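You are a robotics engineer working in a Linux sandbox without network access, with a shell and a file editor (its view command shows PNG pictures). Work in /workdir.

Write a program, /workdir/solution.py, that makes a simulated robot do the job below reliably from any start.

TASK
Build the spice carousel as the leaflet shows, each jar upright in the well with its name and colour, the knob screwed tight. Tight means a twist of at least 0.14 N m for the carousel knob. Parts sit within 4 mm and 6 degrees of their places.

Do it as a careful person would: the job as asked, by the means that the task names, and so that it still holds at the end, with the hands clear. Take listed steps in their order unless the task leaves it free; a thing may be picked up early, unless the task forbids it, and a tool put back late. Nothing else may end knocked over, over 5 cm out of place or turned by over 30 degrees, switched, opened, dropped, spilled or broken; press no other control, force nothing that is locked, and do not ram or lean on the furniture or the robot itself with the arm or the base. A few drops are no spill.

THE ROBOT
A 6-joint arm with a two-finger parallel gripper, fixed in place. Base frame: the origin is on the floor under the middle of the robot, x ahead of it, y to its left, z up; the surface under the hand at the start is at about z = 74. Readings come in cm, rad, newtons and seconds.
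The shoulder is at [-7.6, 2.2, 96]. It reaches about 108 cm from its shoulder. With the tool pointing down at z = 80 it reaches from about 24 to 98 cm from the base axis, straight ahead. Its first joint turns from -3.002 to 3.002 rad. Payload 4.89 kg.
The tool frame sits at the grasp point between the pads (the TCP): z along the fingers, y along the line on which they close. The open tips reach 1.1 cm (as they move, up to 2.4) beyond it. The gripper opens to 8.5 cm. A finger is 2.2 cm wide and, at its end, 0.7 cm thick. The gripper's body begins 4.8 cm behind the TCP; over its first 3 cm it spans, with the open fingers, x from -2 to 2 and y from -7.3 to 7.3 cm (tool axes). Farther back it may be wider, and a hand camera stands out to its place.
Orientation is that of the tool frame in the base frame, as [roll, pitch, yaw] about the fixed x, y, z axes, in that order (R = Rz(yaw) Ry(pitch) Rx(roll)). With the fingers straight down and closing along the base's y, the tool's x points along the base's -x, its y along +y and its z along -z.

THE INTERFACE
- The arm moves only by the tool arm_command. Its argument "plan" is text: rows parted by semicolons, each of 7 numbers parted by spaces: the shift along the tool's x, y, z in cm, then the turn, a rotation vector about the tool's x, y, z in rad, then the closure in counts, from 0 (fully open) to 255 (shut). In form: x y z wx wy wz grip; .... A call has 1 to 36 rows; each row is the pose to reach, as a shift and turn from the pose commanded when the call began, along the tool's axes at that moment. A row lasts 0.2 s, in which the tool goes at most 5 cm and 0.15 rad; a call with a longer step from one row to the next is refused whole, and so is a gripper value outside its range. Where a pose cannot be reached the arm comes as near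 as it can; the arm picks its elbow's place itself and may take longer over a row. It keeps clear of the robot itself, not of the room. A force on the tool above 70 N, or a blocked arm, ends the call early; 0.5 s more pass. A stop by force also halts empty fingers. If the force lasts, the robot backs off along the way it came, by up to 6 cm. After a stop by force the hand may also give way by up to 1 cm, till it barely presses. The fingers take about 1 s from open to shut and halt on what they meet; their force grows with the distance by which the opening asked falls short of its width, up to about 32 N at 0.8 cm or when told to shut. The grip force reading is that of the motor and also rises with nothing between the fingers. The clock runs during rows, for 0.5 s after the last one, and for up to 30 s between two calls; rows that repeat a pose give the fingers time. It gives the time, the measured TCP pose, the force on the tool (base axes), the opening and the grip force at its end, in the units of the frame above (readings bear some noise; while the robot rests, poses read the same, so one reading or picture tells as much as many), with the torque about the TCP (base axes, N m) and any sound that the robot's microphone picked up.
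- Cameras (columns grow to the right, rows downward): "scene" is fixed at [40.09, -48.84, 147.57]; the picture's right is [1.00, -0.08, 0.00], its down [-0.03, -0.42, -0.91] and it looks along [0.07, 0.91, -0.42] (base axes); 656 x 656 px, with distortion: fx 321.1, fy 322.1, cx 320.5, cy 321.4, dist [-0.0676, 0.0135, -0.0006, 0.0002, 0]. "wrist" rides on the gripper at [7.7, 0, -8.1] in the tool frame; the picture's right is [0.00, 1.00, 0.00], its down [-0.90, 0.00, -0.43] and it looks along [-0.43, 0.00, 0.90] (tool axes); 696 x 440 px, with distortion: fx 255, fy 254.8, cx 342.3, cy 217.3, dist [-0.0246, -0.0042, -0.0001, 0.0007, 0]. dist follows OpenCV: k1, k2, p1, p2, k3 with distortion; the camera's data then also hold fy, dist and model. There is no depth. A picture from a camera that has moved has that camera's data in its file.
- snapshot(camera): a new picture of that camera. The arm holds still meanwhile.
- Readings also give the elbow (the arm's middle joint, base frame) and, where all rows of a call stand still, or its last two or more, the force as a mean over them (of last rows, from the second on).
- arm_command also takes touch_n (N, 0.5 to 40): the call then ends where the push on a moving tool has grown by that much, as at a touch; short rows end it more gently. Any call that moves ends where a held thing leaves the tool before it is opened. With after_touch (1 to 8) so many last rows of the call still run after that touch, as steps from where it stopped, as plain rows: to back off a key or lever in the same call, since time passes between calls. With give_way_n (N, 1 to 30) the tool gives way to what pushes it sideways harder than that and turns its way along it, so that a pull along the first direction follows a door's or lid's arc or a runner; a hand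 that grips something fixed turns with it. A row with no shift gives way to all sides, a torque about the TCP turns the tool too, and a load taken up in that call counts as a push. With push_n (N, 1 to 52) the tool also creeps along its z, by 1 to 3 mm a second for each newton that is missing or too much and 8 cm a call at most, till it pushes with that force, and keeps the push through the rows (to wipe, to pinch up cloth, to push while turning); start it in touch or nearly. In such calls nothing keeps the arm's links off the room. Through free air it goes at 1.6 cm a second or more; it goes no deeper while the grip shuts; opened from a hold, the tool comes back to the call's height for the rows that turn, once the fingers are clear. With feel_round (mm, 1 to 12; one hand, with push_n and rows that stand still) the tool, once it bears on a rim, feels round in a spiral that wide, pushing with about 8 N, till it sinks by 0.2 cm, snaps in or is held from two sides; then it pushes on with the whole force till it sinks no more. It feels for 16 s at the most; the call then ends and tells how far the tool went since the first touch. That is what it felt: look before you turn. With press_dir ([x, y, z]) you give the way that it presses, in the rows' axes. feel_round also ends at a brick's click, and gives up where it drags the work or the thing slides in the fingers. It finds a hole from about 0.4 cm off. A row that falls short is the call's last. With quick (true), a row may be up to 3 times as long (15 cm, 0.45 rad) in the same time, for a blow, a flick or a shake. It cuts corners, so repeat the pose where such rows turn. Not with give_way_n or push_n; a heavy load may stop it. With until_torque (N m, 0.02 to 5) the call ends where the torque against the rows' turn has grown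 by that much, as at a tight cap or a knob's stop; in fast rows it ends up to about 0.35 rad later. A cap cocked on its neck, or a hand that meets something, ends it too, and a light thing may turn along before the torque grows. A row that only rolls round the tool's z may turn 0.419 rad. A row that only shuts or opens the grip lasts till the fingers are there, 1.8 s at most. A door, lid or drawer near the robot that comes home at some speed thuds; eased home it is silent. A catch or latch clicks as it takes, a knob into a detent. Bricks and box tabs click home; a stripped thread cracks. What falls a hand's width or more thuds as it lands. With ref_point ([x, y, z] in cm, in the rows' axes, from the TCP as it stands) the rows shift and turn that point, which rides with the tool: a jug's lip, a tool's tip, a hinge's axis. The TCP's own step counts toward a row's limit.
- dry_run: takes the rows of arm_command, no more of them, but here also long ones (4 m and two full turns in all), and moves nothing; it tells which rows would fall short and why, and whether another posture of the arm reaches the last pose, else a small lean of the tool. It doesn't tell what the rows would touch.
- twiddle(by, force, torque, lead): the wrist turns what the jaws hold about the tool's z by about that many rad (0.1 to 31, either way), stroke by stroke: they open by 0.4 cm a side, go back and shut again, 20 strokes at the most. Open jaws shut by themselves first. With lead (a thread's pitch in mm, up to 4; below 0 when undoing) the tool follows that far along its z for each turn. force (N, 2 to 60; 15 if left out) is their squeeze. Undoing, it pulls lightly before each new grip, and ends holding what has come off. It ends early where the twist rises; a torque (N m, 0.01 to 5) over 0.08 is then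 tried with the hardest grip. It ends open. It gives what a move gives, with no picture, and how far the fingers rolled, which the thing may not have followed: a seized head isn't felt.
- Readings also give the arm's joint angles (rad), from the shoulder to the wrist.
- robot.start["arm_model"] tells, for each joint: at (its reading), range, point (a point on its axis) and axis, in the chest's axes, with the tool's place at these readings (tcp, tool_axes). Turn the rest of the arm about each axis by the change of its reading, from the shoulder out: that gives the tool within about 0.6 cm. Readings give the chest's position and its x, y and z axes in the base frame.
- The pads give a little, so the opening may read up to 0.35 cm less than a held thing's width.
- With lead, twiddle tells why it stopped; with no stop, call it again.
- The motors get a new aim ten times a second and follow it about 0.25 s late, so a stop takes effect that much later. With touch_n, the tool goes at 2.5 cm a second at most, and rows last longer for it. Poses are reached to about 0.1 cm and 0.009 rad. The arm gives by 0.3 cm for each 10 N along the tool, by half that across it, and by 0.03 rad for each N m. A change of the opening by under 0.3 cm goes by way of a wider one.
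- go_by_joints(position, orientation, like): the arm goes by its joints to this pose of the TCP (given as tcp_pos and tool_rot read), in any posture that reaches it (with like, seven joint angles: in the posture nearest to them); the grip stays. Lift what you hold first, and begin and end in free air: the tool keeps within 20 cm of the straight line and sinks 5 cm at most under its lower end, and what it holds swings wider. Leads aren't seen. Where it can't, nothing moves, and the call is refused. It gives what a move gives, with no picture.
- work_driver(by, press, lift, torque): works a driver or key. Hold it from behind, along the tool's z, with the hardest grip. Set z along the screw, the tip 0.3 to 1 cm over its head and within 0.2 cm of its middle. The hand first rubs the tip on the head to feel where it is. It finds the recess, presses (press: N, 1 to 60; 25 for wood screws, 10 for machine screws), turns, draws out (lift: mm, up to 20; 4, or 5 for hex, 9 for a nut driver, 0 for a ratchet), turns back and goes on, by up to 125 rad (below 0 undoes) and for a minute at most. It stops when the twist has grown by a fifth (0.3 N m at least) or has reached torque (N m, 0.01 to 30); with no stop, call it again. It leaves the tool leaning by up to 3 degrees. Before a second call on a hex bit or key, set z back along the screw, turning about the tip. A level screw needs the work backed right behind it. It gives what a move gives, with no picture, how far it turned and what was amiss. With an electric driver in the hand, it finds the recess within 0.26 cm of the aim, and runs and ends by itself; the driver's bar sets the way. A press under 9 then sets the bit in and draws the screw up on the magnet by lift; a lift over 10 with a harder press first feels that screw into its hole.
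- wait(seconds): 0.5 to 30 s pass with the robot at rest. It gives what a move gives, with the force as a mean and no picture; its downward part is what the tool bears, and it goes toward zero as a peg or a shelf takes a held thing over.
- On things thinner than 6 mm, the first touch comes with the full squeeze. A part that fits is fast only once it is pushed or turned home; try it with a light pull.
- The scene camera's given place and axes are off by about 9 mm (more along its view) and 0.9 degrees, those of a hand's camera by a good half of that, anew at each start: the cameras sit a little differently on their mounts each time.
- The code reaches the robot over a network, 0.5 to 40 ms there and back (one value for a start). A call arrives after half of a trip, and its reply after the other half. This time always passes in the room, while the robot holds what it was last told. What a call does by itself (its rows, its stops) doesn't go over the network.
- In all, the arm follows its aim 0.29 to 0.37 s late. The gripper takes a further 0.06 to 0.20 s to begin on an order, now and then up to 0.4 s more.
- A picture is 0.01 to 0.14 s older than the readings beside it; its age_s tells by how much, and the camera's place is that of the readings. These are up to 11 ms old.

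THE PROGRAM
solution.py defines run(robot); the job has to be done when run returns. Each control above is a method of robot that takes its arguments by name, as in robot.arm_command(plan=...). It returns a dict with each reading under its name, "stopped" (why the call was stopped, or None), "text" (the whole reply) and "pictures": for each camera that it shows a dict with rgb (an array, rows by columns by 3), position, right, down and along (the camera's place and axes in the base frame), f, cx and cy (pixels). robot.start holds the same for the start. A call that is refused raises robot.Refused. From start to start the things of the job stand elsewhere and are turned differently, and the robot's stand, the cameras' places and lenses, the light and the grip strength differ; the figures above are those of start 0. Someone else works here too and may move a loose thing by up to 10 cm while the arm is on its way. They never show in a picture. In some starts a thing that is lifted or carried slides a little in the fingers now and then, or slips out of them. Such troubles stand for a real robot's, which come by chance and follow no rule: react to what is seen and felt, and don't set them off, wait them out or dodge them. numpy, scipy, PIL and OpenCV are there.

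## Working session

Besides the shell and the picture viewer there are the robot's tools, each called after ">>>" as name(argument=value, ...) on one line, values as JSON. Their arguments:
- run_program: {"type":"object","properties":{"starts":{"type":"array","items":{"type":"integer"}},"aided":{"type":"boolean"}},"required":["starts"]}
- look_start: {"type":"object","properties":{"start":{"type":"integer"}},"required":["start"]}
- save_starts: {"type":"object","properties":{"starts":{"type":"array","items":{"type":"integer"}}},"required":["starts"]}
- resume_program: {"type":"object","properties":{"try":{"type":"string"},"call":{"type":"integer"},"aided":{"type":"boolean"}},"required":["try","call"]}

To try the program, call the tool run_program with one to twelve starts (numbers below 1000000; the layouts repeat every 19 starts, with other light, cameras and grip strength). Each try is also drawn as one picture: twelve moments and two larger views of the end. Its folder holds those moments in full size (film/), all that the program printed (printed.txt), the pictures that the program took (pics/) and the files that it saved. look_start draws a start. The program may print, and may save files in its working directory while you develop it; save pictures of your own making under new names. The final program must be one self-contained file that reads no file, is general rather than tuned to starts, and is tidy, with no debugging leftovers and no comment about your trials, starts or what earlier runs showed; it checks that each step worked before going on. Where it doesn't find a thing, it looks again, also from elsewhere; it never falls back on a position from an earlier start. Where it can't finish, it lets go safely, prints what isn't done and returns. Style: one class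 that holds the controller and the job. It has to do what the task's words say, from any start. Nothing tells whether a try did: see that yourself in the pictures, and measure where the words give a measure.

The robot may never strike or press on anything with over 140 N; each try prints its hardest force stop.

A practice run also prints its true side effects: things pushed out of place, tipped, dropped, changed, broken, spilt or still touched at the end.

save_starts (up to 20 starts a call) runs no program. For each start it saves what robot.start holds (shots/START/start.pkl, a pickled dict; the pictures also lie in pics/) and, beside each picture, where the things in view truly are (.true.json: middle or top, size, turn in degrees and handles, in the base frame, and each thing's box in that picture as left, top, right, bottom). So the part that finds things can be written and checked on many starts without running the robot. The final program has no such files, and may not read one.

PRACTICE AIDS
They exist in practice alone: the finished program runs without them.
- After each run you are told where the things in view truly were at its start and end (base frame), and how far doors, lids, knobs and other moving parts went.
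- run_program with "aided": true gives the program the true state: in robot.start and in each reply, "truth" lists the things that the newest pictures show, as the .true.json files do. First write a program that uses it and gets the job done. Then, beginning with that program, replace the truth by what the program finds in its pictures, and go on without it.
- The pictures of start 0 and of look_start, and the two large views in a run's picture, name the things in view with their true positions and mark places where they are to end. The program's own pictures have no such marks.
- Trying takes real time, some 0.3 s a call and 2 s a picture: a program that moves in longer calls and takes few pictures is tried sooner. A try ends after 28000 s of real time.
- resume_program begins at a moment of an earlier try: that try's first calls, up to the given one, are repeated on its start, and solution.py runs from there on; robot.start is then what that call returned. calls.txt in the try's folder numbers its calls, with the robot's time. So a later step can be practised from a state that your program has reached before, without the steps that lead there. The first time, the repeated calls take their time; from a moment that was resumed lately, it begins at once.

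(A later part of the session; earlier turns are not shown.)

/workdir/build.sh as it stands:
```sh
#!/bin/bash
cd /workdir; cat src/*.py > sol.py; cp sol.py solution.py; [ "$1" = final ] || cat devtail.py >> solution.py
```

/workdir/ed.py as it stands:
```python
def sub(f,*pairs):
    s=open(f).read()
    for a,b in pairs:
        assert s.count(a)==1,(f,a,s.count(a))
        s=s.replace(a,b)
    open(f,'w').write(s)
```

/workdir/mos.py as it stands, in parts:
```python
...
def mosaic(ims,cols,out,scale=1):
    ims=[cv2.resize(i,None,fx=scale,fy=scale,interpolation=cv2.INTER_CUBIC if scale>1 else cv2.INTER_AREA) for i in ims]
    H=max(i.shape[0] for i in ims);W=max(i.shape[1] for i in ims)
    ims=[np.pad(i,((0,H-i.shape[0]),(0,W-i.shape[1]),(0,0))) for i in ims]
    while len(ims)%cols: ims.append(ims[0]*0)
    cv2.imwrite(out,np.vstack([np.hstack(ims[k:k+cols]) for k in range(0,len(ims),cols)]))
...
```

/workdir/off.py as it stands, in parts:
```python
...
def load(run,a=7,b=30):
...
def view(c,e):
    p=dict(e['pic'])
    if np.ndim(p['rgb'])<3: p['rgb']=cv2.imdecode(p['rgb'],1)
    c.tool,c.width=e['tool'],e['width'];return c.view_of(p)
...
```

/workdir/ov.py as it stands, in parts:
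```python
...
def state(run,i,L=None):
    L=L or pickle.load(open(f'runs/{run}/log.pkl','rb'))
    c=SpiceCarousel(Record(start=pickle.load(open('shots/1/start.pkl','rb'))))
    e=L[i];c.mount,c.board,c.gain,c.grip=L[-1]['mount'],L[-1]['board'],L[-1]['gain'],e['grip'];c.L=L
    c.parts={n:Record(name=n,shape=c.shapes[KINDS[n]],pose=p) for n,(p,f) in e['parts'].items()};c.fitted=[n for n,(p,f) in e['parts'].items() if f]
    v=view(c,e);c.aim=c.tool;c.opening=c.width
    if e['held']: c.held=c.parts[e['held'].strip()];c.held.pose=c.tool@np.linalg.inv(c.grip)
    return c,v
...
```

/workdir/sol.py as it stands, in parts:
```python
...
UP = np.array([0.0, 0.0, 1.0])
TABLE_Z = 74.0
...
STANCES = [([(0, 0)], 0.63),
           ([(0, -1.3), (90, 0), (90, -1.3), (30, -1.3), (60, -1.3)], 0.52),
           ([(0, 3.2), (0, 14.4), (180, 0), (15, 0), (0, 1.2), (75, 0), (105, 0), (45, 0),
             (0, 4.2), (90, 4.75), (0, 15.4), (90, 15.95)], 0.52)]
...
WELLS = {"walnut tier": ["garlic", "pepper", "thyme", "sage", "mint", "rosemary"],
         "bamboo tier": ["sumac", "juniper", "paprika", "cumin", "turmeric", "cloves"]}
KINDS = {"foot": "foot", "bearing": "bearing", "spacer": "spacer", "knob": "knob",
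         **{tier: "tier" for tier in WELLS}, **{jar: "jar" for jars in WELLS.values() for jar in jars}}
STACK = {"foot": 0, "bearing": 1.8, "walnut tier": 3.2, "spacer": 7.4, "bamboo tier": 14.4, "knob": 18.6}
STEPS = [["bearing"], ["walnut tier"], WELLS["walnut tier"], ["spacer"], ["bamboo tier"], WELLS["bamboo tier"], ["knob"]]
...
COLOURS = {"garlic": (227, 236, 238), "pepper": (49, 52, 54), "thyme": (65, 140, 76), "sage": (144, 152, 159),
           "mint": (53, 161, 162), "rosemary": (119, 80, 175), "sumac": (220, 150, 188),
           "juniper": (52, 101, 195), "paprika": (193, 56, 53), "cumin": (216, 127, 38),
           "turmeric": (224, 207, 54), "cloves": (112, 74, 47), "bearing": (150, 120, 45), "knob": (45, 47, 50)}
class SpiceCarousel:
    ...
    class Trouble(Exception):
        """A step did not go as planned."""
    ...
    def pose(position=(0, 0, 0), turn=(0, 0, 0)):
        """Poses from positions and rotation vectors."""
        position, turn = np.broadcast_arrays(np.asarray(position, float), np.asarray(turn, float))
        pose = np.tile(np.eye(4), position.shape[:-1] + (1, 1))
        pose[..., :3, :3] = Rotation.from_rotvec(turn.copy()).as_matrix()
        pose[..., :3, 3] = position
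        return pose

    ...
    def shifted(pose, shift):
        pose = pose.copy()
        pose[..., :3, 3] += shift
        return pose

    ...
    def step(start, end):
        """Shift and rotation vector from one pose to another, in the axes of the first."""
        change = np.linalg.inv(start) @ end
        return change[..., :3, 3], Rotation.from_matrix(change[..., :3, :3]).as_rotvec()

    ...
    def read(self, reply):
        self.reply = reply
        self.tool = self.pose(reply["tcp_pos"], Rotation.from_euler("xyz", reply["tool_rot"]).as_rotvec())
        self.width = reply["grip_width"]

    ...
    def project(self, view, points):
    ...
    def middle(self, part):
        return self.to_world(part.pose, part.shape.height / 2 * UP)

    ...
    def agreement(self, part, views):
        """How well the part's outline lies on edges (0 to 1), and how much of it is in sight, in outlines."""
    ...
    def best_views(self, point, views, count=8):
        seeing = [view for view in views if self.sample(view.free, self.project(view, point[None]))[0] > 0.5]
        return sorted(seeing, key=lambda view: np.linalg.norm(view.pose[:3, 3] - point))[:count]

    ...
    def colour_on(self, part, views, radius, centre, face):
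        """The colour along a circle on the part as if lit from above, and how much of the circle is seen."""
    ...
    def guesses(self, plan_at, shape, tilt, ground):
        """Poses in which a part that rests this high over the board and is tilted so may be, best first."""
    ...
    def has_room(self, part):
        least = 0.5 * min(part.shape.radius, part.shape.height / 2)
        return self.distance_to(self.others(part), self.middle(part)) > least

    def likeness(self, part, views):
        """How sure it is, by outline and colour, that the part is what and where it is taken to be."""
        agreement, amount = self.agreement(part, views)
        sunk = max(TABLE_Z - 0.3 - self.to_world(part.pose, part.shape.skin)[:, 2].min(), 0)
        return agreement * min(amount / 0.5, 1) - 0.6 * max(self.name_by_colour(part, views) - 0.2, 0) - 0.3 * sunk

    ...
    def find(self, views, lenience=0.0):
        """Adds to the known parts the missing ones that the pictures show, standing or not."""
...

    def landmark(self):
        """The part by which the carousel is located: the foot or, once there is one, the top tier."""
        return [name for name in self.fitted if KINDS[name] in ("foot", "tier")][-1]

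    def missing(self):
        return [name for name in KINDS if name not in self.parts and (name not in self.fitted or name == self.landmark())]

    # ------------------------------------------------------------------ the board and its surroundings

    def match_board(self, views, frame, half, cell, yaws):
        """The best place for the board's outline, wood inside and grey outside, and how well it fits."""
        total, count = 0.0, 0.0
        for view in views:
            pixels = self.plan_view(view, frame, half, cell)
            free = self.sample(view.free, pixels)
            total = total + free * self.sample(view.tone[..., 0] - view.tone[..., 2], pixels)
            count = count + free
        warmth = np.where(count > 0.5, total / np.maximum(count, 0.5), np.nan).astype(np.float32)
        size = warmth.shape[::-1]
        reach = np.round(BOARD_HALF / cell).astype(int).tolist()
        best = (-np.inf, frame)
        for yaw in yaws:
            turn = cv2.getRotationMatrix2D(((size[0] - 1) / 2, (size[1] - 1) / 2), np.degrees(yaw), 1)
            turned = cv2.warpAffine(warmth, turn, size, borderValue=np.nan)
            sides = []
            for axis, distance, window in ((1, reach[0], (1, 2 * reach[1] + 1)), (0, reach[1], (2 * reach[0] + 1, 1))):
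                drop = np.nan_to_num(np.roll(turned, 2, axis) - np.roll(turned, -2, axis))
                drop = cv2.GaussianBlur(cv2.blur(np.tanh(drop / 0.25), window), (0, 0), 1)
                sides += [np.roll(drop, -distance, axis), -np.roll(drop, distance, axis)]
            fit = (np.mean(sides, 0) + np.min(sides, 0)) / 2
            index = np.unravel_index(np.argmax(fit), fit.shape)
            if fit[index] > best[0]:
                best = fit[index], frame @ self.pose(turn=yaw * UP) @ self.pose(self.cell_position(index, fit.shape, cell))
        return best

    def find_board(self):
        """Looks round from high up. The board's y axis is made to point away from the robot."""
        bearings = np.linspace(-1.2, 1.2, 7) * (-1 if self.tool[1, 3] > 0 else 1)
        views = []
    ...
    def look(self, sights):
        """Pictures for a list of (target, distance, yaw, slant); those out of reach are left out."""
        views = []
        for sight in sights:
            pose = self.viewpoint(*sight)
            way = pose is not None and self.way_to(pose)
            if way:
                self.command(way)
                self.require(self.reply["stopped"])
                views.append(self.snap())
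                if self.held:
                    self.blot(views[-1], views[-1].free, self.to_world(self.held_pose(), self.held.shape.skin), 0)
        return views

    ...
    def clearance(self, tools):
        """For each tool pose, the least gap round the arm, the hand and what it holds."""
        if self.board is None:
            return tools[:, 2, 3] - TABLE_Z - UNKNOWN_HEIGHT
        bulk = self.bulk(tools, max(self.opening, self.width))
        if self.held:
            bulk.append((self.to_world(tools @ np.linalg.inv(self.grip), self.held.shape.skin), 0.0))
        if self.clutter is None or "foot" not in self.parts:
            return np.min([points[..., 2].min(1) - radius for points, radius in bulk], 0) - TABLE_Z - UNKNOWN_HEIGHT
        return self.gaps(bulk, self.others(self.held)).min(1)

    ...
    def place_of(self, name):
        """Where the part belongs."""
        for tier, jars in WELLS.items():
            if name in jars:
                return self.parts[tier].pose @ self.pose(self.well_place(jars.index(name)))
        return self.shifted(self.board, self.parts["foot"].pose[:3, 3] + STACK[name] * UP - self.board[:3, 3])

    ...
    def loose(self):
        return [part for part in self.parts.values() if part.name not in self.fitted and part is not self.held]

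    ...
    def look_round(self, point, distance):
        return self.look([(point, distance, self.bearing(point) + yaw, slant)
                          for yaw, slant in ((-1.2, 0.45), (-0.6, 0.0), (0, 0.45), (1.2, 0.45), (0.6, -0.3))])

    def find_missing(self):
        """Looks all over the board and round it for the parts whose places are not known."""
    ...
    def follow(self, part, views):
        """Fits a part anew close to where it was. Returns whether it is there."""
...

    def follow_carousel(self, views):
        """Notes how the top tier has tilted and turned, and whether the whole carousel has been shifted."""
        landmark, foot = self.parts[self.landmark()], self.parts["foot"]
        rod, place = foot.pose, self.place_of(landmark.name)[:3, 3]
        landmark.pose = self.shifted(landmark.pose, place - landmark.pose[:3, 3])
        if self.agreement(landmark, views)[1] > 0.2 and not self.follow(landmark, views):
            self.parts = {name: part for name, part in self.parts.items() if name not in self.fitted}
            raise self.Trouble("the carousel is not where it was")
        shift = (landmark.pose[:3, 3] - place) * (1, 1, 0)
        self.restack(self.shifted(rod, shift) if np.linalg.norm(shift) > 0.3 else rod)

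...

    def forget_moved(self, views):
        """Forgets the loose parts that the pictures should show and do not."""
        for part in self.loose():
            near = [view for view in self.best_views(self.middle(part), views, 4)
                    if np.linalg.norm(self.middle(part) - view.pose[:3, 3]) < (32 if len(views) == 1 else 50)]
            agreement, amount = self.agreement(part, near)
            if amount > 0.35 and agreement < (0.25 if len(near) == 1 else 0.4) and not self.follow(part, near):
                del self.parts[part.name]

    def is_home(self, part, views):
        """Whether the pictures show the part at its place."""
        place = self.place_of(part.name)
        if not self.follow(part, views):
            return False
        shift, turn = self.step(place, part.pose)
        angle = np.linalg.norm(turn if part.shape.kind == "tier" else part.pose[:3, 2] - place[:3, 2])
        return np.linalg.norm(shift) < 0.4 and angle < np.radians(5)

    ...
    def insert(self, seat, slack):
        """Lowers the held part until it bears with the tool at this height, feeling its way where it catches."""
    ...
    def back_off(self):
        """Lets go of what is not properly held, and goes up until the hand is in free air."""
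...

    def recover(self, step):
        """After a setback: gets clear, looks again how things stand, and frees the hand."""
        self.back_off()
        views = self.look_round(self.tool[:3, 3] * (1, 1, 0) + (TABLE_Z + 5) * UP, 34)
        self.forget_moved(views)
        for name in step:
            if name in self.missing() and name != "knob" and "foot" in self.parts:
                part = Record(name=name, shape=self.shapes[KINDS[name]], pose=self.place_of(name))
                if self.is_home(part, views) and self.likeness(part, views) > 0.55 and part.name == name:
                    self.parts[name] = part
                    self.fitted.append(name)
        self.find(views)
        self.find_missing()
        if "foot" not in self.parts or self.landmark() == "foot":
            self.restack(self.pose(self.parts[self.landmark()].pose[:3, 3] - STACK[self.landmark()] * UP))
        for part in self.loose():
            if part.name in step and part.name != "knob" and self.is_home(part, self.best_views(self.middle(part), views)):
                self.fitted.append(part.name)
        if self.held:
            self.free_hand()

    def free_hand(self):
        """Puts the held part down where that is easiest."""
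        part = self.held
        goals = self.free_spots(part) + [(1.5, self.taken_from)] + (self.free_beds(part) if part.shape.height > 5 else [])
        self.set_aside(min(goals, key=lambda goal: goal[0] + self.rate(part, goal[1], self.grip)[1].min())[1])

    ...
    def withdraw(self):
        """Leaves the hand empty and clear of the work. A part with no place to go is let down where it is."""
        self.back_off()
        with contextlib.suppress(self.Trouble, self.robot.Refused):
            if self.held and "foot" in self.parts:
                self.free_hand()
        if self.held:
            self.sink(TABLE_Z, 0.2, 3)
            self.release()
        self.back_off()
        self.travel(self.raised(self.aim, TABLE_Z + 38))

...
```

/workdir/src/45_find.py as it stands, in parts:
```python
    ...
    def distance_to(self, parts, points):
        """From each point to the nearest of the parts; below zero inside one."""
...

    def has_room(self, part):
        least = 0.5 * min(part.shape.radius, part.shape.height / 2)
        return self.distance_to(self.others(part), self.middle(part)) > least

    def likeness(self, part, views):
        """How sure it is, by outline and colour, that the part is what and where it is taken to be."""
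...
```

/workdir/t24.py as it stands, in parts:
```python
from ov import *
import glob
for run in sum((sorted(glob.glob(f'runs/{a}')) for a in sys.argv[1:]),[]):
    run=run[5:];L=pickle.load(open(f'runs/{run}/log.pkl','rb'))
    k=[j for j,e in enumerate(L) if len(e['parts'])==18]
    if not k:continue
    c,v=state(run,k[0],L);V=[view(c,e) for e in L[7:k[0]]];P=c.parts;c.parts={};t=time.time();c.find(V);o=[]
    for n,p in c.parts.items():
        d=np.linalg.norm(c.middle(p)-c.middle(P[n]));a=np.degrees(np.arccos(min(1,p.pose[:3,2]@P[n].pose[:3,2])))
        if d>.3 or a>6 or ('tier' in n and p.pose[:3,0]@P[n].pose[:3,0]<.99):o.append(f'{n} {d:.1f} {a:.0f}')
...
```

```bash
cd /workdir && cat > /tmp/e.py <<'E'
import sys;sys.path.insert(0,'/workdir')
from ed import sub
s=open('src/65_track.py').read()
i=s.index('    def follow_carousel');j=s.index('    def forget_moved')
s=s[:i]+'''    def landmark(self):
        """The part by which the carousel is located: the foot or, once there is one, the top tier."""
        return [self.parts[name] for name in self.fitted if KINDS[name] in ("foot", "tier")][-1]

    def restack(self):
        """Derives the poses of the fitted parts from the landmark. A small shift is only its play on the rod."""
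        landmark, foot = self.landmark(), self.parts["foot"]
        shift = (landmark.pose - foot.pose)[:3, 3] * (1, 1, 0)
        if np.linalg.norm(shift) > 0.3:
            foot.pose = self.shifted(foot.pose, shift)
        for name in self.fitted[1:]:
            if name != landmark.name:
                self.parts[name].pose = self.place_of(name)

    def follow_carousel(self, views):
        """Notes how the top tier has tilted and turned, and whether the whole carousel has been nudged."""
        landmark = self.landmark()
        landmark.pose = self.shifted(landmark.pose, (self.place_of(landmark.name) - landmark.pose)[:3, 3])
        if self.agreement(landmark, views)[1] > 0.2 and not self.follow(landmark, views):
            raise self.Trouble("the carousel is not where it was")
        self.restack()

    def find_carousel(self, views):
        """Locates the carousel anew, if the pictures show it clearly elsewhere than it was thought to be."""
        landmark, foot = self.landmark(), self.parts["foot"]
        fits = [(max(self.agreement(landmark, views)[0] + 0.05, 0.5), landmark.pose, foot.pose)]
        plan_at = functools.lru_cache(None)(functools.partial(self.edge_plan, views))
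        for guess in self.guesses(plan_at, landmark.shape, 0, STACK[landmark.name])[:3]:
            sixths = np.round(self.step(self.board, guess)[1] / (np.pi / 3))
            landmark.pose = guess @ self.pose(turn=-sixths * np.pi / 3)
            self.restack()
            if self.has_room(landmark) and self.follow(landmark, views):
                fits.append((self.agreement(landmark, views)[0], landmark.pose, fits[0][2]))
        _, pose, foot.pose = max(fits, key=lambda fit: fit[0])
        landmark.pose = pose
        self.restack()

'''+s[j:]
open('src/65_track.py','w').write(s)
s=open('src/45_find.py').read()
s=s[:s.index('    def landmark')]+'''    def missing(self):
        return [name for name in KINDS if name not in self.parts]
'''
open('src/45_find.py','w').write(s)
sub('src/55_clear.py',(' or "foot" not in self.parts',''))
sub('src/70_hand.py',('self.parts[self.landmark()]','self.landmark()'))
s=open('src/80_job.py').read()
i=s.index('    def recover');j=s.index('    def free_hand')
s=s[:i]+'''    def recover(self, step):
        """After a mishap: gets clear, looks again how things stand, and frees the hand."""
        spot = self.mishaps[-1][:3, 3] * (1, 1, 0) + (TABLE_Z + 5) * UP
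        self.back_off()
        if self.held and self.held.shape.kind == "tier":  # it would block the view
            self.free_hand()
        views = self.look_round(spot, 34)
        self.forget_moved(views)
        for name in set(step) & set(self.missing()):
            part = Record(name=name, shape=self.shapes[KINDS[name]], pose=self.place_of(name))
            if self.follow(part, views) and self.likeness(part, views) > 0.55 and part.name == name:
                self.parts[name] = part
        self.find(views)
        if np.linalg.norm(self.landmark().pose[:2, 3] - spot[:2]) < 15:
            self.find_carousel(views)
        self.find_missing()
        for part in self.loose():
            if part.name in step and part.name != "knob" and self.is_home(part, views):
                self.fitted.append(part.name)
        if self.held:
            self.free_hand()

'''+s[j:]
s=s.replace('if self.held and "foot" in self.parts:','if self.held:')
open('src/80_job.py','w').write(s)
sub('src/65_track.py',("        if not self.follow(part, views):\n            return False\n","        if not self.follow(part, self.best_views(self.middle(part), views) or views):\n            return False\n"))
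E
python /tmp/e.py; ./build.sh; grep -n "landmark()" sol.py | cut -c1-120
cat > t26.py <<'E'
# find_carousel with a shifted belief. RUN:CALL = first 5 snaps after CALL
from ov import *
for a in sys.argv[1:]:
  run,call=a.split(':');L=pickle.load(open(f'runs/{run}/log.pkl','rb'))
  for d,yaw in ((0,0,0),0),((6,-4,0),0),((.6,.5,0),.3):
    k=[j for j,e in enumerate(L) if e['call']>int(call)][0]
    c,v=state(run,k,L);V=[view(c,e) for e in L[k:k+5]]
    c.fitted=sorted(c.fitted,key=lambda n:(['foot']+sum(STEPS,[])).index(n))
    lm=c.landmark();old=lm.pose;f=c.parts['foot'].pose;lm.pose=c.shifted(old,d)@c.pose(turn=yaw*UP);c.restack();t=time.time()
    c.find_carousel(V)
    print(a,lm.name,len(c.fitted),round(time.time()-t),*c.step(old,lm.pose),c.step(f,c.parts['foot'].pose)[0],np.round(c.agreement(lm,V),2))
E
python t26.py 020_start50:252 020_start60:309 020_start39:571 020_start39:166 020_start50:109 020_start50:133 020_start39:453 2>&1 | cut -c1-250
```

```text
1209:        landmark, foot = self.landmark(), self.parts["foot"]
1219:        landmark = self.landmark()
1227:        landmark, foot = self.landmark(), self.parts["foot"]
1393:        tier = self.landmark()
1486:        if np.linalg.norm(self.landmark().pose[:2, 3] - spot[:2]) < 15:
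020_start50:252 walnut tier 8 1 [0. 0. 0.] [-0. -0.  0.] [0. 0. 0.] [0.66 2.78]
020_start50:252 walnut tier 8 1 [ 6.05 -3.92 -0.01] [-0. -0.  0.] [ 6.02 -4.    0.  ] [0.11 2.69]
020_start50:252 walnut tier 8 1 [0.59 0.51 0.01] [ 0.  -0.   0.3] [0.62 0.5  0.  ] [0.23 2.76]
020_start60:309 walnut tier 9 1 [0. 0. 0.] [ 0. -0. -0.] [0. 0. 0.] [0.66 2.47]
020_start60:309 walnut tier 9 1 [ 6.05 -3.93 -0.05] [ 0. -0. -0.] [ 5.99 -4.02  0.  ] [0.11 2.42]
020_start60:309 walnut tier 9 1 [0.59 0.51 0.01] [ 0.  -0.   0.3] [0.59 0.48 0.  ] [0.23 2.54]
020_start39:571 bamboo tier 15 1 [0. 0. 0.] [0. 0. 0.] [0. 0. 0.] [0.72 1.14]
020_start39:571 bamboo tier 15 1 [ 6.22 -3.65 -0.1 ] [0. 0. 0.] [ 6.13 -4.14  0.  ] [0.11 1.81]
020_start39:571 bamboo tier 15 1 [0.57 0.53 0.02] [ 0.  -0.   0.3] [0.73 0.36 0.  ] [0.28 1.19]
020_start39:166 walnut tier 3 1 [0. 0. 0.] [0. 0. 0.] [0. 0. 0.] [0.86 3.62]
020_start39:166 walnut tier 3 1 [ 6.12 -3.82  0.  ] [0. 0. 0.] [ 5.98 -4.    0.  ] [0.15 3.08]
020_start39:166 walnut tier 3 1 [0.58 0.52 0.  ] [0.  0.  0.3] [0.58 0.5  0.  ] [0.22 3.62]
020_start50:109 foot 1 1 [ 0. -0.  0.] [0. 0. 0.] [ 0. -0.  0.] [0.94 2.64]
020_start50:109 foot 1 1 [0.03 0.01 0.07] [ 0.  0. -0.] [0.03 0.01 0.07] [0.94 2.64]
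020_start50:109 foot 1 1 [0.03 0.01 0.07] [ 0.  0. -0.] [0.03 0.01 0.07] [0.94 2.64]
020_start50:133 foot 2 1 [0. 0. 0.] [0. 0. 0.] [0. 0. 0.] [0.12 2.64]
020_start50:133 foot 2 1 [ 6. -4.  0.] [0. 0. 0.] [ 6. -4.  0.] [0.04 2.75]
020_start50:133 foot 2 1 [0.6 0.5 0. ] [0.  0.  0.3] [0.6 0.5 0. ] [0.04 2.63]
020_start39:453 walnut tier 10 1 [-0.  0.  0.] [0. 0. 0.] [0. 0. 0.] [0.83 0.7 ]
020_start39:453 walnut tier 10 1 [ 6.09 -3.86 -0.  ] [0. 0. 0.] [ 6. -4.  0.] [0.13 0.47]
020_start39:453 walnut tier 10 1 [ 0.59  0.51 -0.  ] [0.  0.  0.3] [0.6 0.5 0. ] [0.43 0.72]
```

```bash
cd /workdir && cat > /tmp/e.py <<'E'
import sys;sys.path.insert(0,'/workdir')
from ed import sub
sub('src/65_track.py',("if self.has_room(landmark) and self.follow(landmark, views):","if self.follow(landmark, views):"))
sub('src/45_find.py',("""    def has_room(self, part):
        least = 0.5 * min(part.shape.radius, part.shape.height / 2)
        return self.distance_to(self.others(part), self.middle(part)) > least
""","""    def has_room(self, part):
        \"\"\"Whether no other part is where this one is taken to be. All but jars may sit on the foot's rod.\"\"\"
        others = [other for other in self.others(part) if other.name != "foot" or part.shape.kind == "jar"]
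        return self.distance_to(others, self.middle(part)) > 0.5 * min(part.shape.radius, part.shape.height / 2)
"""))
E
python /tmp/e.py; ./build.sh;python t26.py 020_start50:252 020_start60:309 020_start39:571 020_start39:166 020_start39:453 2>&1 | cut -c1-250; python t24.py '019_start4*' '020*'
```

```text
020_start50:252 walnut tier 8 2 [0. 0. 0.] [-0. -0.  0.] [0. 0. 0.] [0.66 2.78]
020_start50:252 walnut tier 8 2 [ 0.02 -0.04  0.05] [ 0.   -0.    0.01] [ 0.04 -0.04  0.  ] [0.67 2.78]
020_start50:252 walnut tier 8 2 [ 0.02 -0.04  0.05] [ 0.   -0.    0.01] [ 0.04 -0.04  0.  ] [0.67 2.78]
020_start60:309 walnut tier 9 2 [0. 0. 0.] [ 0. -0. -0.] [0. 0. 0.] [0.66 2.47]
020_start60:309 walnut tier 9 2 [ 0.06 -0.01  0.04] [0.03 0.01 0.01] [ 0.05 -0.03  0.  ] [0.67 2.48]
020_start60:309 walnut tier 9 2 [ 0.06 -0.01  0.04] [0.03 0.01 0.01] [ 0.05 -0.03  0.  ] [0.67 2.48]
020_start39:571 bamboo tier 15 2 [-0.11  0.14  0.13] [-0.    0.02  0.02] [0. 0. 0.] [0.87 1.13]
020_start39:571 bamboo tier 15 2 [-0.11  0.14  0.13] [-0.    0.02  0.02] [0.03 0.   0.  ] [0.87 1.13]
020_start39:571 bamboo tier 15 2 [-0.11  0.14  0.13] [-0.    0.02  0.02] [0.03 0.   0.  ] [0.87 1.13]
020_start39:166 walnut tier 3 2 [0. 0. 0.] [0. 0. 0.] [0. 0. 0.] [0.86 3.62]
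020_start39:166 walnut tier 3 2 [-0.06 -0.05 -0.04] [-0. -0.  0.] [-0.07 -0.05  0.  ] [0.87 3.63]
020_start39:166 walnut tier 3 2 [-0.06 -0.05 -0.04] [-0. -0.  0.] [-0.07 -0.05  0.  ] [0.87 3.63]
020_start39:453 walnut tier 10 3 [-0.  0.  0.] [0. 0. 0.] [0. 0. 0.] [0.83 0.7 ]
020_start39:453 walnut tier 10 3 [ 6.09 -3.86 -0.  ] [0. 0. 0.] [ 6. -4.  0.] [0.13 0.47]
020_start39:453 walnut tier 10 2 [ 0.59  0.51 -0.  ] [0.  0.  0.3] [0.6 0.5 0. ] [0.43 0.72]
019_start41 4 [] []
019_start43 40 [] []
019_start46 50 [] []
019_start47 3 [] []
020_start39 30 [] []
020_start50 21 [] []
020_start57 4 [] []
020_start60 3 [] []
020_start65 63 [] ['sage 0.4 6']
```

```bash
cd /workdir && ./build.sh && python -c "import sol; print('ok')" && sed -n '/def has_room/,/def missing/p' src/45_find.py && grep -o "('sage[^)]*)" runs/020_start65/trace.txt runs/019_start46/trace.txt | head
```

```text
ok
    def has_room(self, part):
        """Whether no other part is where this one is taken to be. All but jars may sit on the foot's rod."""
        others = [other for other in self.others(part) if other.name != "foot" or part.shape.kind == "jar"]
        return self.distance_to(others, self.middle(part)) > 0.5 * min(part.shape.radius, part.shape.height / 2)

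    def likeness(self, part, views):
        """How sure it is, by outline and colour, that the part is what and where it is taken to be."""
        agreement, amount = self.agreement(part, views)
        sunk = max(TABLE_Z - 0.3 - self.to_world(part.pose, part.shape.skin)[:, 2].min(), 0)
        return agreement * min(amount / 0.5, 1) - 0.6 * max(self.name_by_colour(part, views) - 0.2, 0) - 0.3 * sunk

    def candidates(self, plan_at, views, shape, tilt, ground, names):
        """The best guesses for one way of resting, fitted to the pictures and rated."""
        parts = (Record(shape=shape, pose=pose) for pose in self.guesses(plan_at, shape, tilt, ground))
        count = len(names) + (30 if tilt and shape.paint else 3)
        for part in itertools.islice(filter(self.has_room, parts), count):
            near = self.best_views(self.middle(part), views, 6 if tilt else 9)
            if len(near) < 2 or self.name_by_colour(part, near) > 0.6:
                continue
            if tilt == 0:
                self.refine(part, near, (0.3, 0.3, 0.3, 0, 0, 0.05 * (shape.kind == "tier")))
                off_ground = abs(part.pose[2, 3] - self.board[2, 3] - ground)
                yield self.likeness(part, near) - 0.6 * max(off_ground - 0.3, 0), part
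            elif min(part.colour_gaps[name] for name in names) < part.colour_gaps[part.name] + 0.08:
                for part in [Record(shape=shape, pose=pose) for pose in (part.pose, self.upended(part)) * 2]:
                    self.search(part, near, (0.3, 0.3, 0.5, 0.15, 0.15, 0.1))
                    self.refine(part, near, (0.3, 0.3, 0.3, 0.1, 0.1, 0.1))
                    yield self.likeness(part, near), part

    def upended(self, part):
        return part.pose @ self.pose(part.shape.height * UP, (np.pi, 0, 0))

    def admit(self, part, peers, lenience):
        """Adds a part to the known ones, if it and its newly found peers can each get a name that suits its colour."""
        if part.shape.holes and part.pose[2, 2] < 0:
            part.pose = self.upended(part)
        group = peers + [part]
        names = [peer.name for peer in peers] + [name for name in self.missing() if name in part.colour_gaps]
        excess = np.array([[one.colour_gaps[name] - min(one.colour_gaps.values()) for name in names] for one in group])
        rows, columns = linear_sum_assignment(excess)
        if len(rows) == len(group) and excess[rows, columns].max() < 0.08 + lenience:
            peers.append(part)
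            for one, column in zip(group, columns):
                one.name = names[column]
                self.parts[one.name] = one

    def find(self, views, lenience=0.0):
        """Adds to the known parts the missing ones that the pictures show, standing or not."""
        plan_at = functools.lru_cache(None)(functools.partial(self.edge_plan, views))
        rated, found = ({kind: [] for kind in SHAPES} for _ in range(2))
        for (stances, enough), (kind, shape) in itertools.product(STANCES if views else [], self.shapes.items()):
            names = [name for name in self.missing() if KINDS[name] == kind]
            for tilt, ground in stances:
                if names and (tilt == 0 or kind not in ("foot", "tier")):
                    rated[kind] += self.candidates(plan_at, views, shape, np.radians(tilt), ground, names)
            for likeness, part in sorted(rated[kind], key=lambda entry: -entry[0]):
                known = self.parts.get(part.name) is part
                if names and likeness + lenience > enough and not known and self.has_room(part):
                    self.admit(part, found[kind], lenience)

    def missing(self):
runs/020_start65/trace.txt:('sage', 0.8, [44.4, 43.9, 78.8], 1.0)
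runs/019_start46/trace.txt:('sage', 0.61, [44.6, 43.9, 77.5], 1.0)
```

```bash
cd /workdir && cat > t27.py <<'E'
# why a part's likeness is what it is in the survey views: RUN NAME
from ov import *
run,name=sys.argv[1:3];L=pickle.load(open(f'runs/{run}/log.pkl','rb'))
k=[j for j,e in enumerate(L) if len(e['parts'])==18]
c,v=state(run,k[0]+6,L);V=[view(c,e) for e in L[7:k[0]]];p=c.parts[name];near=c.best_views(c.middle(p),V,9)
print(c.middle(p),p.pose[2,2],[np.round(c.agreement(p,[v]),2).tolist() for v in near],c.likeness(p,near),min(p.colour_gaps.values()))
P=c.parts;c.parts={n:x for n,x in P.items() if x.shape.kind in('foot','tier')};print('alone',c.likeness(p,near));c.parts=P
ims=[]
for v in near:
    x,y=c.project(v,c.middle(p)[None])[0].astype(int);im=cv2.copyMakeBorder(np.ascontiguousarray(v.rgb[...,::-1]),60,60,60,60,0)[y+15:y+105,x+15:x+105]
    ims.append(cv2.resize(im,None,fx=3,fy=3,interpolation=cv2.INTER_CUBIC))
mosaic(ims,5,'/tmp/m.png');print('drawn')
E
python t27.py 020_start65 sage
```

```text
[44.41 43.91 78.9 ] 1.0 [[0.77, 0.44], [0.78, 0.47], [0.8, 0.49], [0.74, 0.37], [0.8, 0.55], [0.84, 0.55], [0.75, 0.52], [0.81, 0.55], [0.69, 0.55]] 0.7894620931463907 0.1249263340224649
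alone 0.7894620931463907
drawn
```

```bash
cd /workdir && cat > t28.py <<'E'
# rank of each standing part among the guesses
from ov import *
import glob,functools
for run in sum((sorted(glob.glob(f'runs/{a}')) for a in sys.argv[1:]),[]):
    run=run[5:]
    if not os.path.exists(f'runs/{run}/log.pkl'): continue
    L=pickle.load(open(f'runs/{run}/log.pkl','rb'))
    k=[j for j,e in enumerate(L) if len(e['parts'])==18]
    if not k:continue
    c,v=state(run,k[0]+6,L);V=[view(c,e) for e in L[7:k[0]]];P=c.parts;c.parts={};o=[]
    plan_at=functools.lru_cache(None)(functools.partial(c.edge_plan,V))
    for kind,shape in c.shapes.items():
        G=[g for g in c.guesses(plan_at,shape,0,0) if c.has_room(Record(shape=shape,pose=g))];N=[n for n in P if KINDS[n]==kind]
        for n in N:
            if P[n].pose[2,2]>.99:
                d=np.array([np.linalg.norm(g[:2,3]-P[n].pose[:2,3]) for g in G])
                if d.argmin()>=len(N) or d.min()>.35: o.append(f'{n} rank {d.argmin()} d {d.min():.2f}')
        c.parts.update({n:P[n] for n in N})
    print(run,o)
E
python t28.py '019*' '020*' '018*' '017*'
```

```text
019_start38 []
019_start41 []
019_start43 []
019_start46 []
019_start47 []
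019_start50 []
019_start52 []
019_start53 []
019_start56 []
020_start39 []
020_start50 []
020_start57 []
020_start60 []
020_start65 []
018_start1 []
018_start10 []
018_start11 []
018_start13 []
018_start16 []
018_start17 []
018_start5 []
018_start7 []
017_start2 []
017_start4 []
017_start6 []
```

```bash
cd /workdir && cat > /tmp/t.py <<'E'
import sys;sys.path.insert(0,'/workdir')
from ov import *
for run in ('020_start65','019_start46'):
    L=pickle.load(open(f'runs/{run}/log.pkl','rb'))
    k=[j for j,e in enumerate(L) if len(e['parts'])==18]
    c,v=state(run,k[0],L);V=[view(c,e) for e in L[7:k[0]]];P=c.parts;c.parts={}
    o=c.candidates
    def cand(*a):
        for l,p in o(*a):
            if np.linalg.norm(c.middle(p)[:2]-(44.5,43.9))<3 : print(run,p.name,round(l,2),c.middle(p),np.round(c.agreement(p,c.best_views(c.middle(p),V,9)),2))
            yield l,p
    c.candidates=cand
    del sol.STANCES[1:]
    c.find(V);print(c.missing())
    import functools
    plan_at=functools.lru_cache(None)(functools.partial(c.edge_plan,V))
    print([g[:3,3].round(1).tolist() for g in c.guesses(plan_at,c.shapes['jar'],0,0)[:30] if np.linalg.norm(g[:2,3]-(44.5,43.9))<3])
E
python /tmp/t.py
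```

```text
020_start65 garlic 0.79 [44.42 43.91 78.85] [0.79 4.5 ]
['sage']
[[44.3, 43.9, 75.3]]
019_start46 garlic 0.78 [44.55 43.9  78.93] [0.78 4.52]
['sage']
[[44.6, 43.9, 75.3]]
```

```bash
cd /workdir && cat > t29.py <<'E'
# collect colour samples per jar, paint circle and view
from ov import *
import glob
J=sum(WELLS.values(),[]);D=[]
for run in sum((sorted(glob.glob(f'runs/{a}')) for a in sys.argv[1:]),[]):
    run=run[5:]
    if not os.path.exists(f'runs/{run}/log.pkl'): continue
    L=pickle.load(open(f'runs/{run}/log.pkl','rb'))
    k=[j for j,e in enumerate(L) if len(e['parts'])==18]
    if not k:continue
    T={t['name']:t for e in L[:k[0]] for t in e['truth'] or []}
    c,v=state(run,k[0]+6,L);V=[view(c,e) for e in L[7:k[0]]]
    for n in J:
        p=c.parts.get(n);t=T.get(n+' jar')
        if p is None or t is None: continue
        if t['tilt']<3: p.pose=c.pose(np.array(t['centre'])-3.6*UP)
        elif np.linalg.norm(c.middle(p)-t['centre'])>.4: continue
        near=c.best_views(c.middle(p),V,9)
        C=[(1.5,7.2,1),(2,6.3,0),(2.02,2.2,0),(2.02,3.7,0)]
        D.append(dict(run=run,name=n,tilt=t['tilt'],all=[c.colour_on(p,near,r,h*UP,f) for r,h,f in C],per=[[c.colour_on(p,[v],r,h*UP,f) for v in near] for r,h,f in C]))
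pickle.dump(D,open('colours.pkl','wb'));print(len(D))
E
python t29.py '019*' '020*' '018*' '017*'; cat > /tmp/t.py <<'E'
import pickle,numpy as np
np.set_printoptions(precision=0,suppress=True,linewidth=200)
D=pickle.load(open('/workdir/colours.pkl','rb'))
for n in ('sage','garlic'):
  for d in D:
    if d['name']==n: print(n,d['run'],d['tilt'],*[f"{a}" for a,b in d['all']])
E
python /tmp/t.py
```

```text
299
sage 019_start38 0 [144. 150. 153.] [154. 174. 195.] [134. 149. 169.] [143. 159. 178.]
sage 019_start41 0 [156. 159. 168.] [149. 166. 188.] [103. 107. 120.] [118. 121. 131.]
sage 019_start43 0 [159. 173. 187.] [156. 181. 212.] [136. 160. 184.] [132. 153. 181.]
sage 019_start46 0 [171. 188. 202.] [241. 254. 261.] [215. 230. 236.] [222. 234. 242.]
sage 019_start47 0 [132. 143. 152.] [155. 164. 171.] [133. 137. 149.] [142. 146. 155.]
sage 019_start50 0 [140. 145. 152.] [131. 132. 137.] [104. 106. 115.] [109. 104. 100.]
sage 019_start52 0 [143. 151. 157.] [129. 125. 114.] [104. 100.  95.] [111. 107. 101.]
sage 019_start53 0 [131. 137. 143.] [137. 147. 159.] [110. 117. 126.] [127. 134. 150.]
sage 019_start56 0 [131. 140. 149.] [151. 160. 179.] [126. 132. 145.] [126. 132. 147.]
sage 020_start39 0 [139. 148. 158.] [174. 183. 201.] [137. 142. 152.] [147. 151. 163.]
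sage 020_start50 0 [140. 144. 152.] [131. 131. 136.] [108. 104. 111.] [111. 107.  98.]
sage 020_start57 0 [146. 153. 159.] [152. 167. 191.] [132. 145. 166.] [139. 155. 173.]
sage 020_start60 0 [146. 153. 164.] [164. 173. 191.] [127. 126. 134.] [127. 134. 148.]
sage 020_start65 0 [157. 171. 183.] [223. 240. 252.] [191. 204. 216.] [190. 203. 213.]
sage 018_start1 0 [164. 165. 169.] [140. 152. 183.] [114. 117. 137.] [118. 123. 143.]
sage 018_start10 0 [136. 147. 158.] [155. 165. 186.] [131. 146. 163.] [131. 146. 161.]
sage 018_start11 0 [146. 158. 175.] [161. 190. 221.] [140. 165. 194.] [137. 153. 177.]
sage 018_start13 0 [156. 157. 154.] [144. 161. 182.] [109. 117. 126.] [122. 132. 144.]
sage 018_start16 0 [132. 142. 152.] [148. 155. 162.] [113. 116. 123.] [123. 129. 134.]
sage 018_start17 0 [133. 141. 144.] [159. 153. 149.] [131. 134. 134.] [139. 140. 153.]
sage 018_start5 0 [148. 158. 167.] [178. 191. 191.] [158. 168. 171.] [156. 167. 173.]
sage 018_start7 30 [121. 122. 116.] [206. 218. 225.] [146. 144. 148.] [168. 171. 176.]
sage 017_start2 0 [145. 156. 162.] [162. 175. 188.] [138. 149. 158.] [134. 144. 158.]
sage 017_start4 0 [147. 158. 168.] [173. 185. 196.] [144. 153. 160.] [145. 150. 161.]
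sage 017_start6 0 [139. 154. 168.] [148. 143. 131.] [120. 115. 109.] [131. 127. 117.]
garlic 019_start38 0 [190. 195. 194.] [272. 284. 283.] [245. 254. 268.] [257. 263. 279.]
garlic 019_start41 0 [239. 244. 250.] [243. 249. 276.] [197. 211. 227.] [195. 207. 213.]
garlic 019_start43 90 [0. 0. 0.] [246. 244. 231.] [246. 249. 237.] [246. 251. 241.]
garlic 019_start46 0 [243. 264. 280.] [241. 239. 234.] [207. 196. 184.] [221. 211. 197.]
garlic 019_start47 0 [251. 263. 261.] [237. 229. 217.] [204. 194. 172.] [221. 212. 191.]
garlic 019_start50 0 [222. 226. 227.] [244. 231. 211.] [222. 211. 186.] [219. 213. 187.]
garlic 019_start52 0 [212. 214. 209.] [238. 234. 216.] [210. 200. 185.] [217. 214. 196.]
garlic 019_start53 0 [239. 249. 256.] [206. 202. 178.] [183. 182. 155.] [187. 187. 174.]
garlic 019_start56 0 [204. 213. 221.] [254. 253. 243.] [236. 232. 225.] [251. 244. 227.]
garlic 020_start39 90 [0. 0. 0.] [200. 207. 214.] [200. 210. 220.] [204. 215. 221.]
garlic 020_start50 0 [222. 226. 227.] [245. 233. 211.] [224. 208. 183.] [220. 212. 186.]
garlic 020_start57 0 [222. 228. 231.] [274. 285. 296.] [241. 255. 262.] [255. 271. 285.]
garlic 020_start60 0 [231. 237. 243.] [254. 270. 274.] [211. 220. 231.] [229. 244. 257.]
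garlic 020_start65 0 [190. 203. 209.] [236. 248. 238.] [183. 174. 156.] [212. 211. 198.]
garlic 018_start1 90 [0. 0. 0.] [259. 258. 247.] [260. 257. 247.] [261. 262. 253.]
garlic 018_start10 0 [218. 234. 243.] [247. 263. 289.] [184. 183. 182.] [196. 205. 213.]
garlic 018_start11 0 [244. 243. 244.] [265. 264. 251.] [245. 239. 216.] [253. 256. 236.]
garlic 018_start13 0 [232. 238. 232.] [228. 249. 264.] [207. 224. 220.] [202. 204. 213.]
garlic 018_start16 0 [222. 233. 238.] [317. 318. 332.] [282. 292. 301.] [280. 290. 295.]
garlic 018_start17 0 [227. 234. 234.] [252. 237. 209.] [238. 228. 210.] [238. 234. 204.]
garlic 018_start5 90 [0. 0. 0.] [206. 209. 203.] [205. 209. 203.] [206. 210. 204.]
garlic 018_start7 0 [234. 252. 258.] [243. 247. 232.] [193. 194. 181.] [208. 211. 201.]
garlic 017_start2 0 [230. 247. 252.] [243. 238. 212.] [225. 217. 189.] [234. 227. 199.]
garlic 017_start4 0 [227. 237. 238.] [235. 241. 237.] [199. 194. 183.] [210. 211. 211.]
garlic 017_start6 0 [209. 224. 227.] [249. 244. 220.] [219. 218. 202.] [224. 223. 213.]
```

View /tmp/m.png

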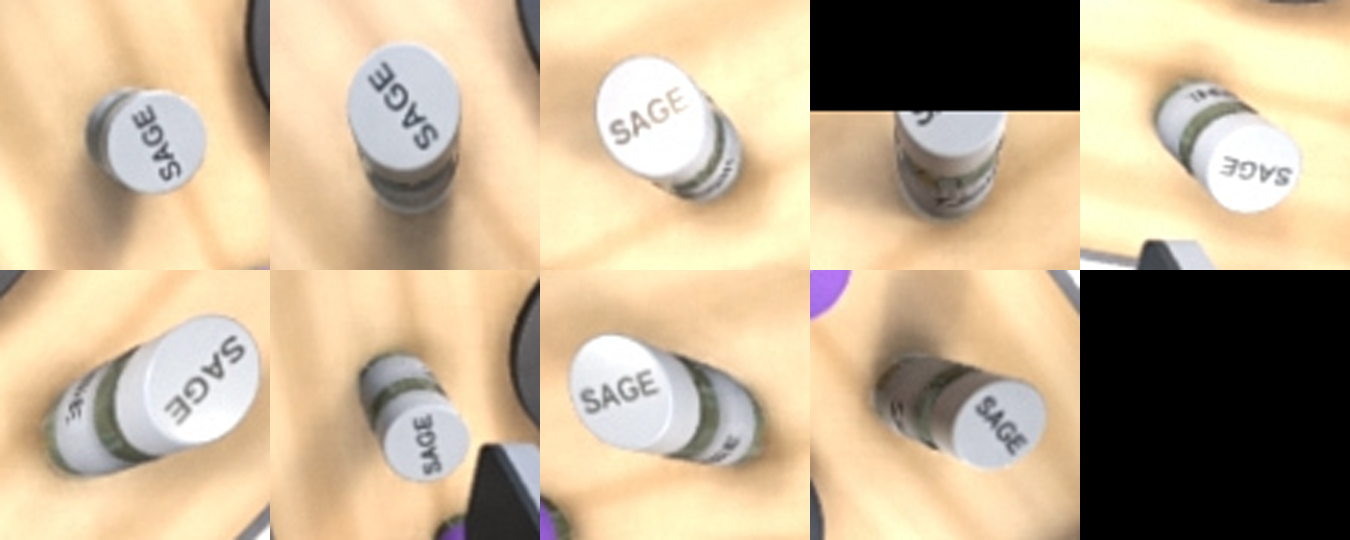

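```bash
cd /workdir && sed -i 's/C=\[(1.5,7.2,1),(2,6.3,0),(2.02,2.2,0),(2.02,3.7,0)\]/C=[(1.5,7.2,1),(2,6.3,0),(2.02,2.2,0),(2.0,4.85,0),(2.0,4.6,0),(2.0,5.1,0),(2.0,0.9,0)]/' t29.py && python t29.py '019*' '020*' '018*' '017*'; cat > /tmp/t.py <<'E'
import pickle,numpy as np
np.set_printoptions(precision=2,suppress=True,linewidth=200)
D=pickle.load(open('/workdir/colours.pkl','rb'))
for n in dict.fromkeys(d['name'] for d in D):
    o=[]
    for k in (3,4,5,6):
        A=np.array([d['all'][k][0] for d in D if d['name']==n and d['all'][k][1]>.5]);g=np.log(A+30);g-=np.median(g,0)
        e=np.linalg.norm(g-.5*g.mean(1,keepdims=True),axis=1)
        o.append(f"{np.median(A,0).round().astype(int)} {np.median(e):.2f} {e.max():.2f}")
    print(f'{n:9}',' | '.join(o))
E
python /tmp/t.py
```

```text
299
garlic    [133 124 100] 0.07 0.29 | [134 127 101] 0.08 0.25 | [138 131 105] 0.06 0.29 | [132 120 100] 0.05 0.24
pepper    [60 56 53] 0.06 0.13 | [60 54 57] 0.08 0.19 | [57 56 53] 0.06 0.10 | [86 78 69] 0.09 0.32
thyme     [66 74 53] 0.08 0.19 | [66 78 56] 0.10 0.18 | [63 78 53] 0.08 0.21 | [96 97 77] 0.08 0.21
sage      [82 88 77] 0.05 0.28 | [87 92 87] 0.07 0.30 | [79 83 77] 0.06 0.32 | [95 96 88] 0.09 0.39
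mint      [56 68 56] 0.05 0.22 | [53 71 58] 0.08 0.23 | [52 68 58] 0.05 0.19 | [82 85 70] 0.08 0.23
rosemary  [77 79 70] 0.07 0.17 | [77 80 76] 0.08 0.19 | [76 75 72] 0.06 0.15 | [102  94  80] 0.08 0.21
sumac     [73 51 55] 0.07 0.24 | [76 52 58] 0.10 0.27 | [80 54 59] 0.10 0.21 | [93 74 70] 0.10 0.30
juniper   [48 48 61] 0.07 0.22 | [47 49 67] 0.10 0.20 | [47 48 64] 0.09 0.21 | [77 73 68] 0.12 0.26
paprika   [106  53  45] 0.10 0.28 | [111  53  47] 0.09 0.30 | [111  53  44] 0.10 0.25 | [119  86  71] 0.12 0.45
cumin     [97 68 42] 0.07 0.26 | [107  72  42] 0.09 0.30 | [98 67 37] 0.08 0.27 | [105  88  59] 0.14 0.35
turmeric  [132  99  43] 0.11 0.36 | [133 101  42] 0.11 0.35 | [127  96  39] 0.08 0.37 | [123 104  62] 0.09 0.22
cloves    [62 51 44] 0.07 0.21 | [64 56 48] 0.07 0.20 | [63 53 43] 0.06 0.15 | [88 80 68] 0.11 0.39
```

```bash
cd /workdir && cat > /tmp/t.py <<'E'
import pickle,numpy as np,sys
sys.path.insert(0,'/workdir')
from sol import COLOURS
np.set_printoptions(precision=2,suppress=True,linewidth=200)
D=pickle.load(open('/workdir/colours.pkl','rb'))
N=list(dict.fromkeys(d['name'] for d in D));y=np.array([N.index(d['name']) for d in D])
def pct(per,q):
    A=np.array([a for a,b in per]);w=np.array([b for a,b in per]);R=np.repeat(A,(w*21).round().astype(int),0)
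    return (np.percentile(R,q,axis=0) if len(R) else np.zeros(3)),min(w.sum(),1)
def gap(a,b,k=.5):
    g=np.log((a+30)/(b+30));return np.linalg.norm(g-k*g.mean(-1,keepdims=True),axis=-1)
for q in (50,35,25):
    X=np.array([[pct(d['per'][k],q)[0] for k in (0,1,2,5)] for d in D]);W=np.array([[pct(d['per'][k],q)[1] for k in (0,1,2,5)] for d in D])
    M=np.array([[np.median(X[(y==i)&(W[:,k]>.5),k],0) for k in range(4)] for i in range(12)])
    M1=M.copy();M1[:,:3]=np.array([COLOURS[n] for n in N])[:,None]
    for nm,MM in (('given',M1),('fit',M)):
      for w in ((1,1,1,0),(1,1,1,1),(1,.5,.5,1),(1,.5,.5,1.5)):
        G=(gap(X[:,None],MM[None])*(W*w+1e-3)[:,None]).sum(-1)/(W*w+1e-3).sum(-1)[:,None]
        own=G[np.arange(len(y)),y].copy();G[np.arange(len(y)),y]=9;m=G.min(1)-own;o=np.argsort(m)
        print(q,nm,w,'own max %.2f p90 %.2f'%(own.max(),np.percentile(own,90)),m[o[:5]],[f"{N[y[i]]}>{N[G[i].argmin()]}" for i in o[:3]])
    print({n:tuple(M[i,3].round().astype(int).tolist()) for i,n in enumerate(N)})
E
python /tmp/t.py
```

```text
50 given (1, 1, 1, 0) own max 0.29 p90 0.19 [-0.18 -0.09  0.02  0.06  0.07] ['sage>garlic', 'sage>garlic', 'sumac>garlic']
50 given (1, 1, 1, 1) own max 0.30 p90 0.17 [-0.19 -0.1   0.03  0.05  0.07] ['sage>garlic', 'sage>garlic', 'cumin>turmeric']
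50 given (1, 0.5, 0.5, 1) own max 0.31 p90 0.17 [-0.16 -0.05  0.03  0.04  0.04] ['sage>garlic', 'sage>garlic', 'garlic>sage']
50 given (1, 0.5, 0.5, 1.5) own max 0.36 p90 0.17 [-0.16 -0.06  0.    0.01  0.02] ['sage>garlic', 'sage>garlic', 'turmeric>cumin']
50 fit (1, 1, 1, 0) own max 0.29 p90 0.18 [-0.15 -0.06 -0.01  0.05  0.08] ['sage>garlic', 'sage>garlic', 'sumac>garlic']
50 fit (1, 1, 1, 1) own max 0.29 p90 0.16 [-0.16 -0.07  0.02  0.04  0.04] ['sage>garlic', 'sage>garlic', 'cumin>turmeric']
50 fit (1, 0.5, 0.5, 1) own max 0.35 p90 0.15 [-0.14 -0.04  0.02  0.02  0.03] ['sage>garlic', 'sage>garlic', 'garlic>sage']
50 fit (1, 0.5, 0.5, 1.5) own max 0.39 p90 0.15 [-0.15 -0.05 -0.01 -0.    0.01] ['sage>garlic', 'sage>garlic', 'turmeric>cloves']
{'garlic': (133, 125, 103), 'pepper': (58, 54, 52), 'thyme': (64, 76, 52), 'sage': (79, 83, 75), 'mint': (51, 65, 57), 'rosemary': (76, 74, 70), 'sumac': (77, 53, 61), 'juniper': (46, 49, 62), 'paprika': (108, 51, 41), 'cumin': (96, 67, 36), 'turmeric': (128, 97, 38), 'cloves': (61, 53, 45)}
35 given (1, 1, 1, 0) own max 0.29 p90 0.22 [-0.15  0.02  0.03  0.04  0.05] ['sage>garlic', 'turmeric>cumin', 'turmeric>cumin']
35 given (1, 1, 1, 1) own max 0.28 p90 0.19 [-0.16  0.02  0.03  0.05  0.06] ['sage>garlic', 'garlic>sage', 'sage>garlic']
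35 given (1, 0.5, 0.5, 1) own max 0.29 p90 0.17 [-0.13 -0.03 -0.    0.02  0.04] ['sage>garlic', 'garlic>sage', 'turmeric>cumin']
35 given (1, 0.5, 0.5, 1.5) own max 0.29 p90 0.17 [-0.14 -0.06 -0.04  0.    0.02] ['sage>garlic', 'garlic>sage', 'turmeric>cumin']
35 fit (1, 1, 1, 0) own max 0.31 p90 0.17 [-0.13  0.    0.03  0.09  0.1 ] ['sage>garlic', 'sumac>garlic', 'sage>garlic']
35 fit (1, 1, 1, 1) own max 0.28 p90 0.16 [-0.14  0.    0.06  0.07  0.08] ['sage>garlic', 'sage>garlic', 'sumac>garlic']
35 fit (1, 0.5, 0.5, 1) own max 0.27 p90 0.15 [-0.12  0.02  0.02  0.04  0.04] ['sage>garlic', 'sage>garlic', 'garlic>sage']
35 fit (1, 0.5, 0.5, 1.5) own max 0.28 p90 0.15 [-0.13 -0.02 -0.    0.    0.01] ['sage>garlic', 'garlic>sage', 'turmeric>cumin']
{'garlic': (131, 123, 99), 'pepper': (55, 53, 49), 'thyme': (62, 70, 49), 'sage': (77, 80, 71), 'mint': (48, 64, 51), 'rosemary': (73, 73, 66), 'sumac': (73, 50, 55), 'juniper': (46, 47, 58), 'paprika': (101, 48, 38), 'cumin': (90, 61, 34), 'turmeric': (122, 92, 34), 'cloves': (60, 50, 42)}
25 given (1, 1, 1, 0) own max 0.35 p90 0.23 [-0.01 -0.01 -0.01 -0.01  0.02] ['garlic>sage', 'turmeric>cumin', 'garlic>sage']
25 given (1, 1, 1, 1) own max 0.28 p90 0.20 [-0.02 -0.01  0.02  0.04  0.04] ['garlic>sage', 'sage>garlic', 'turmeric>cumin']
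25 given (1, 0.5, 0.5, 1) own max 0.28 p90 0.18 [-0.02 -0.02  0.01  0.03  0.04] ['turmeric>cumin', 'sage>garlic', 'garlic>sage']
25 given (1, 0.5, 0.5, 1.5) own max 0.28 p90 0.18 [-0.06 -0.04 -0.02  0.01  0.03] ['turmeric>cumin', 'sage>garlic', 'garlic>sage']
25 fit (1, 1, 1, 0) own max 0.37 p90 0.18 [-0.04 -0.01  0.05  0.08  0.1 ] ['sumac>garlic', 'sage>garlic', 'sumac>garlic']
25 fit (1, 1, 1, 1) own max 0.33 p90 0.17 [-0.04  0.02  0.06  0.08  0.09] ['sage>garlic', 'sumac>garlic', 'sage>garlic']
25 fit (1, 0.5, 0.5, 1) own max 0.27 p90 0.15 [-0.05  0.02  0.06  0.07  0.07] ['sage>garlic', 'turmeric>cumin', 'sumac>garlic']
25 fit (1, 0.5, 0.5, 1.5) own max 0.27 p90 0.15 [-0.06 -0.02  0.04  0.05  0.06] ['sage>garlic', 'turmeric>cumin', 'garlic>sage']
{'garlic': (120, 116, 92), 'pepper': (54, 52, 48), 'thyme': (60, 70, 49), 'sage': (75, 78, 68), 'mint': (46, 61, 49), 'rosemary': (72, 72, 64), 'sumac': (71, 49, 53), 'juniper': (44, 45, 57), 'paprika': (99, 46, 36), 'cumin': (86, 59, 31), 'turmeric': (119, 89, 30), 'cloves': (59, 47, 40)}
```

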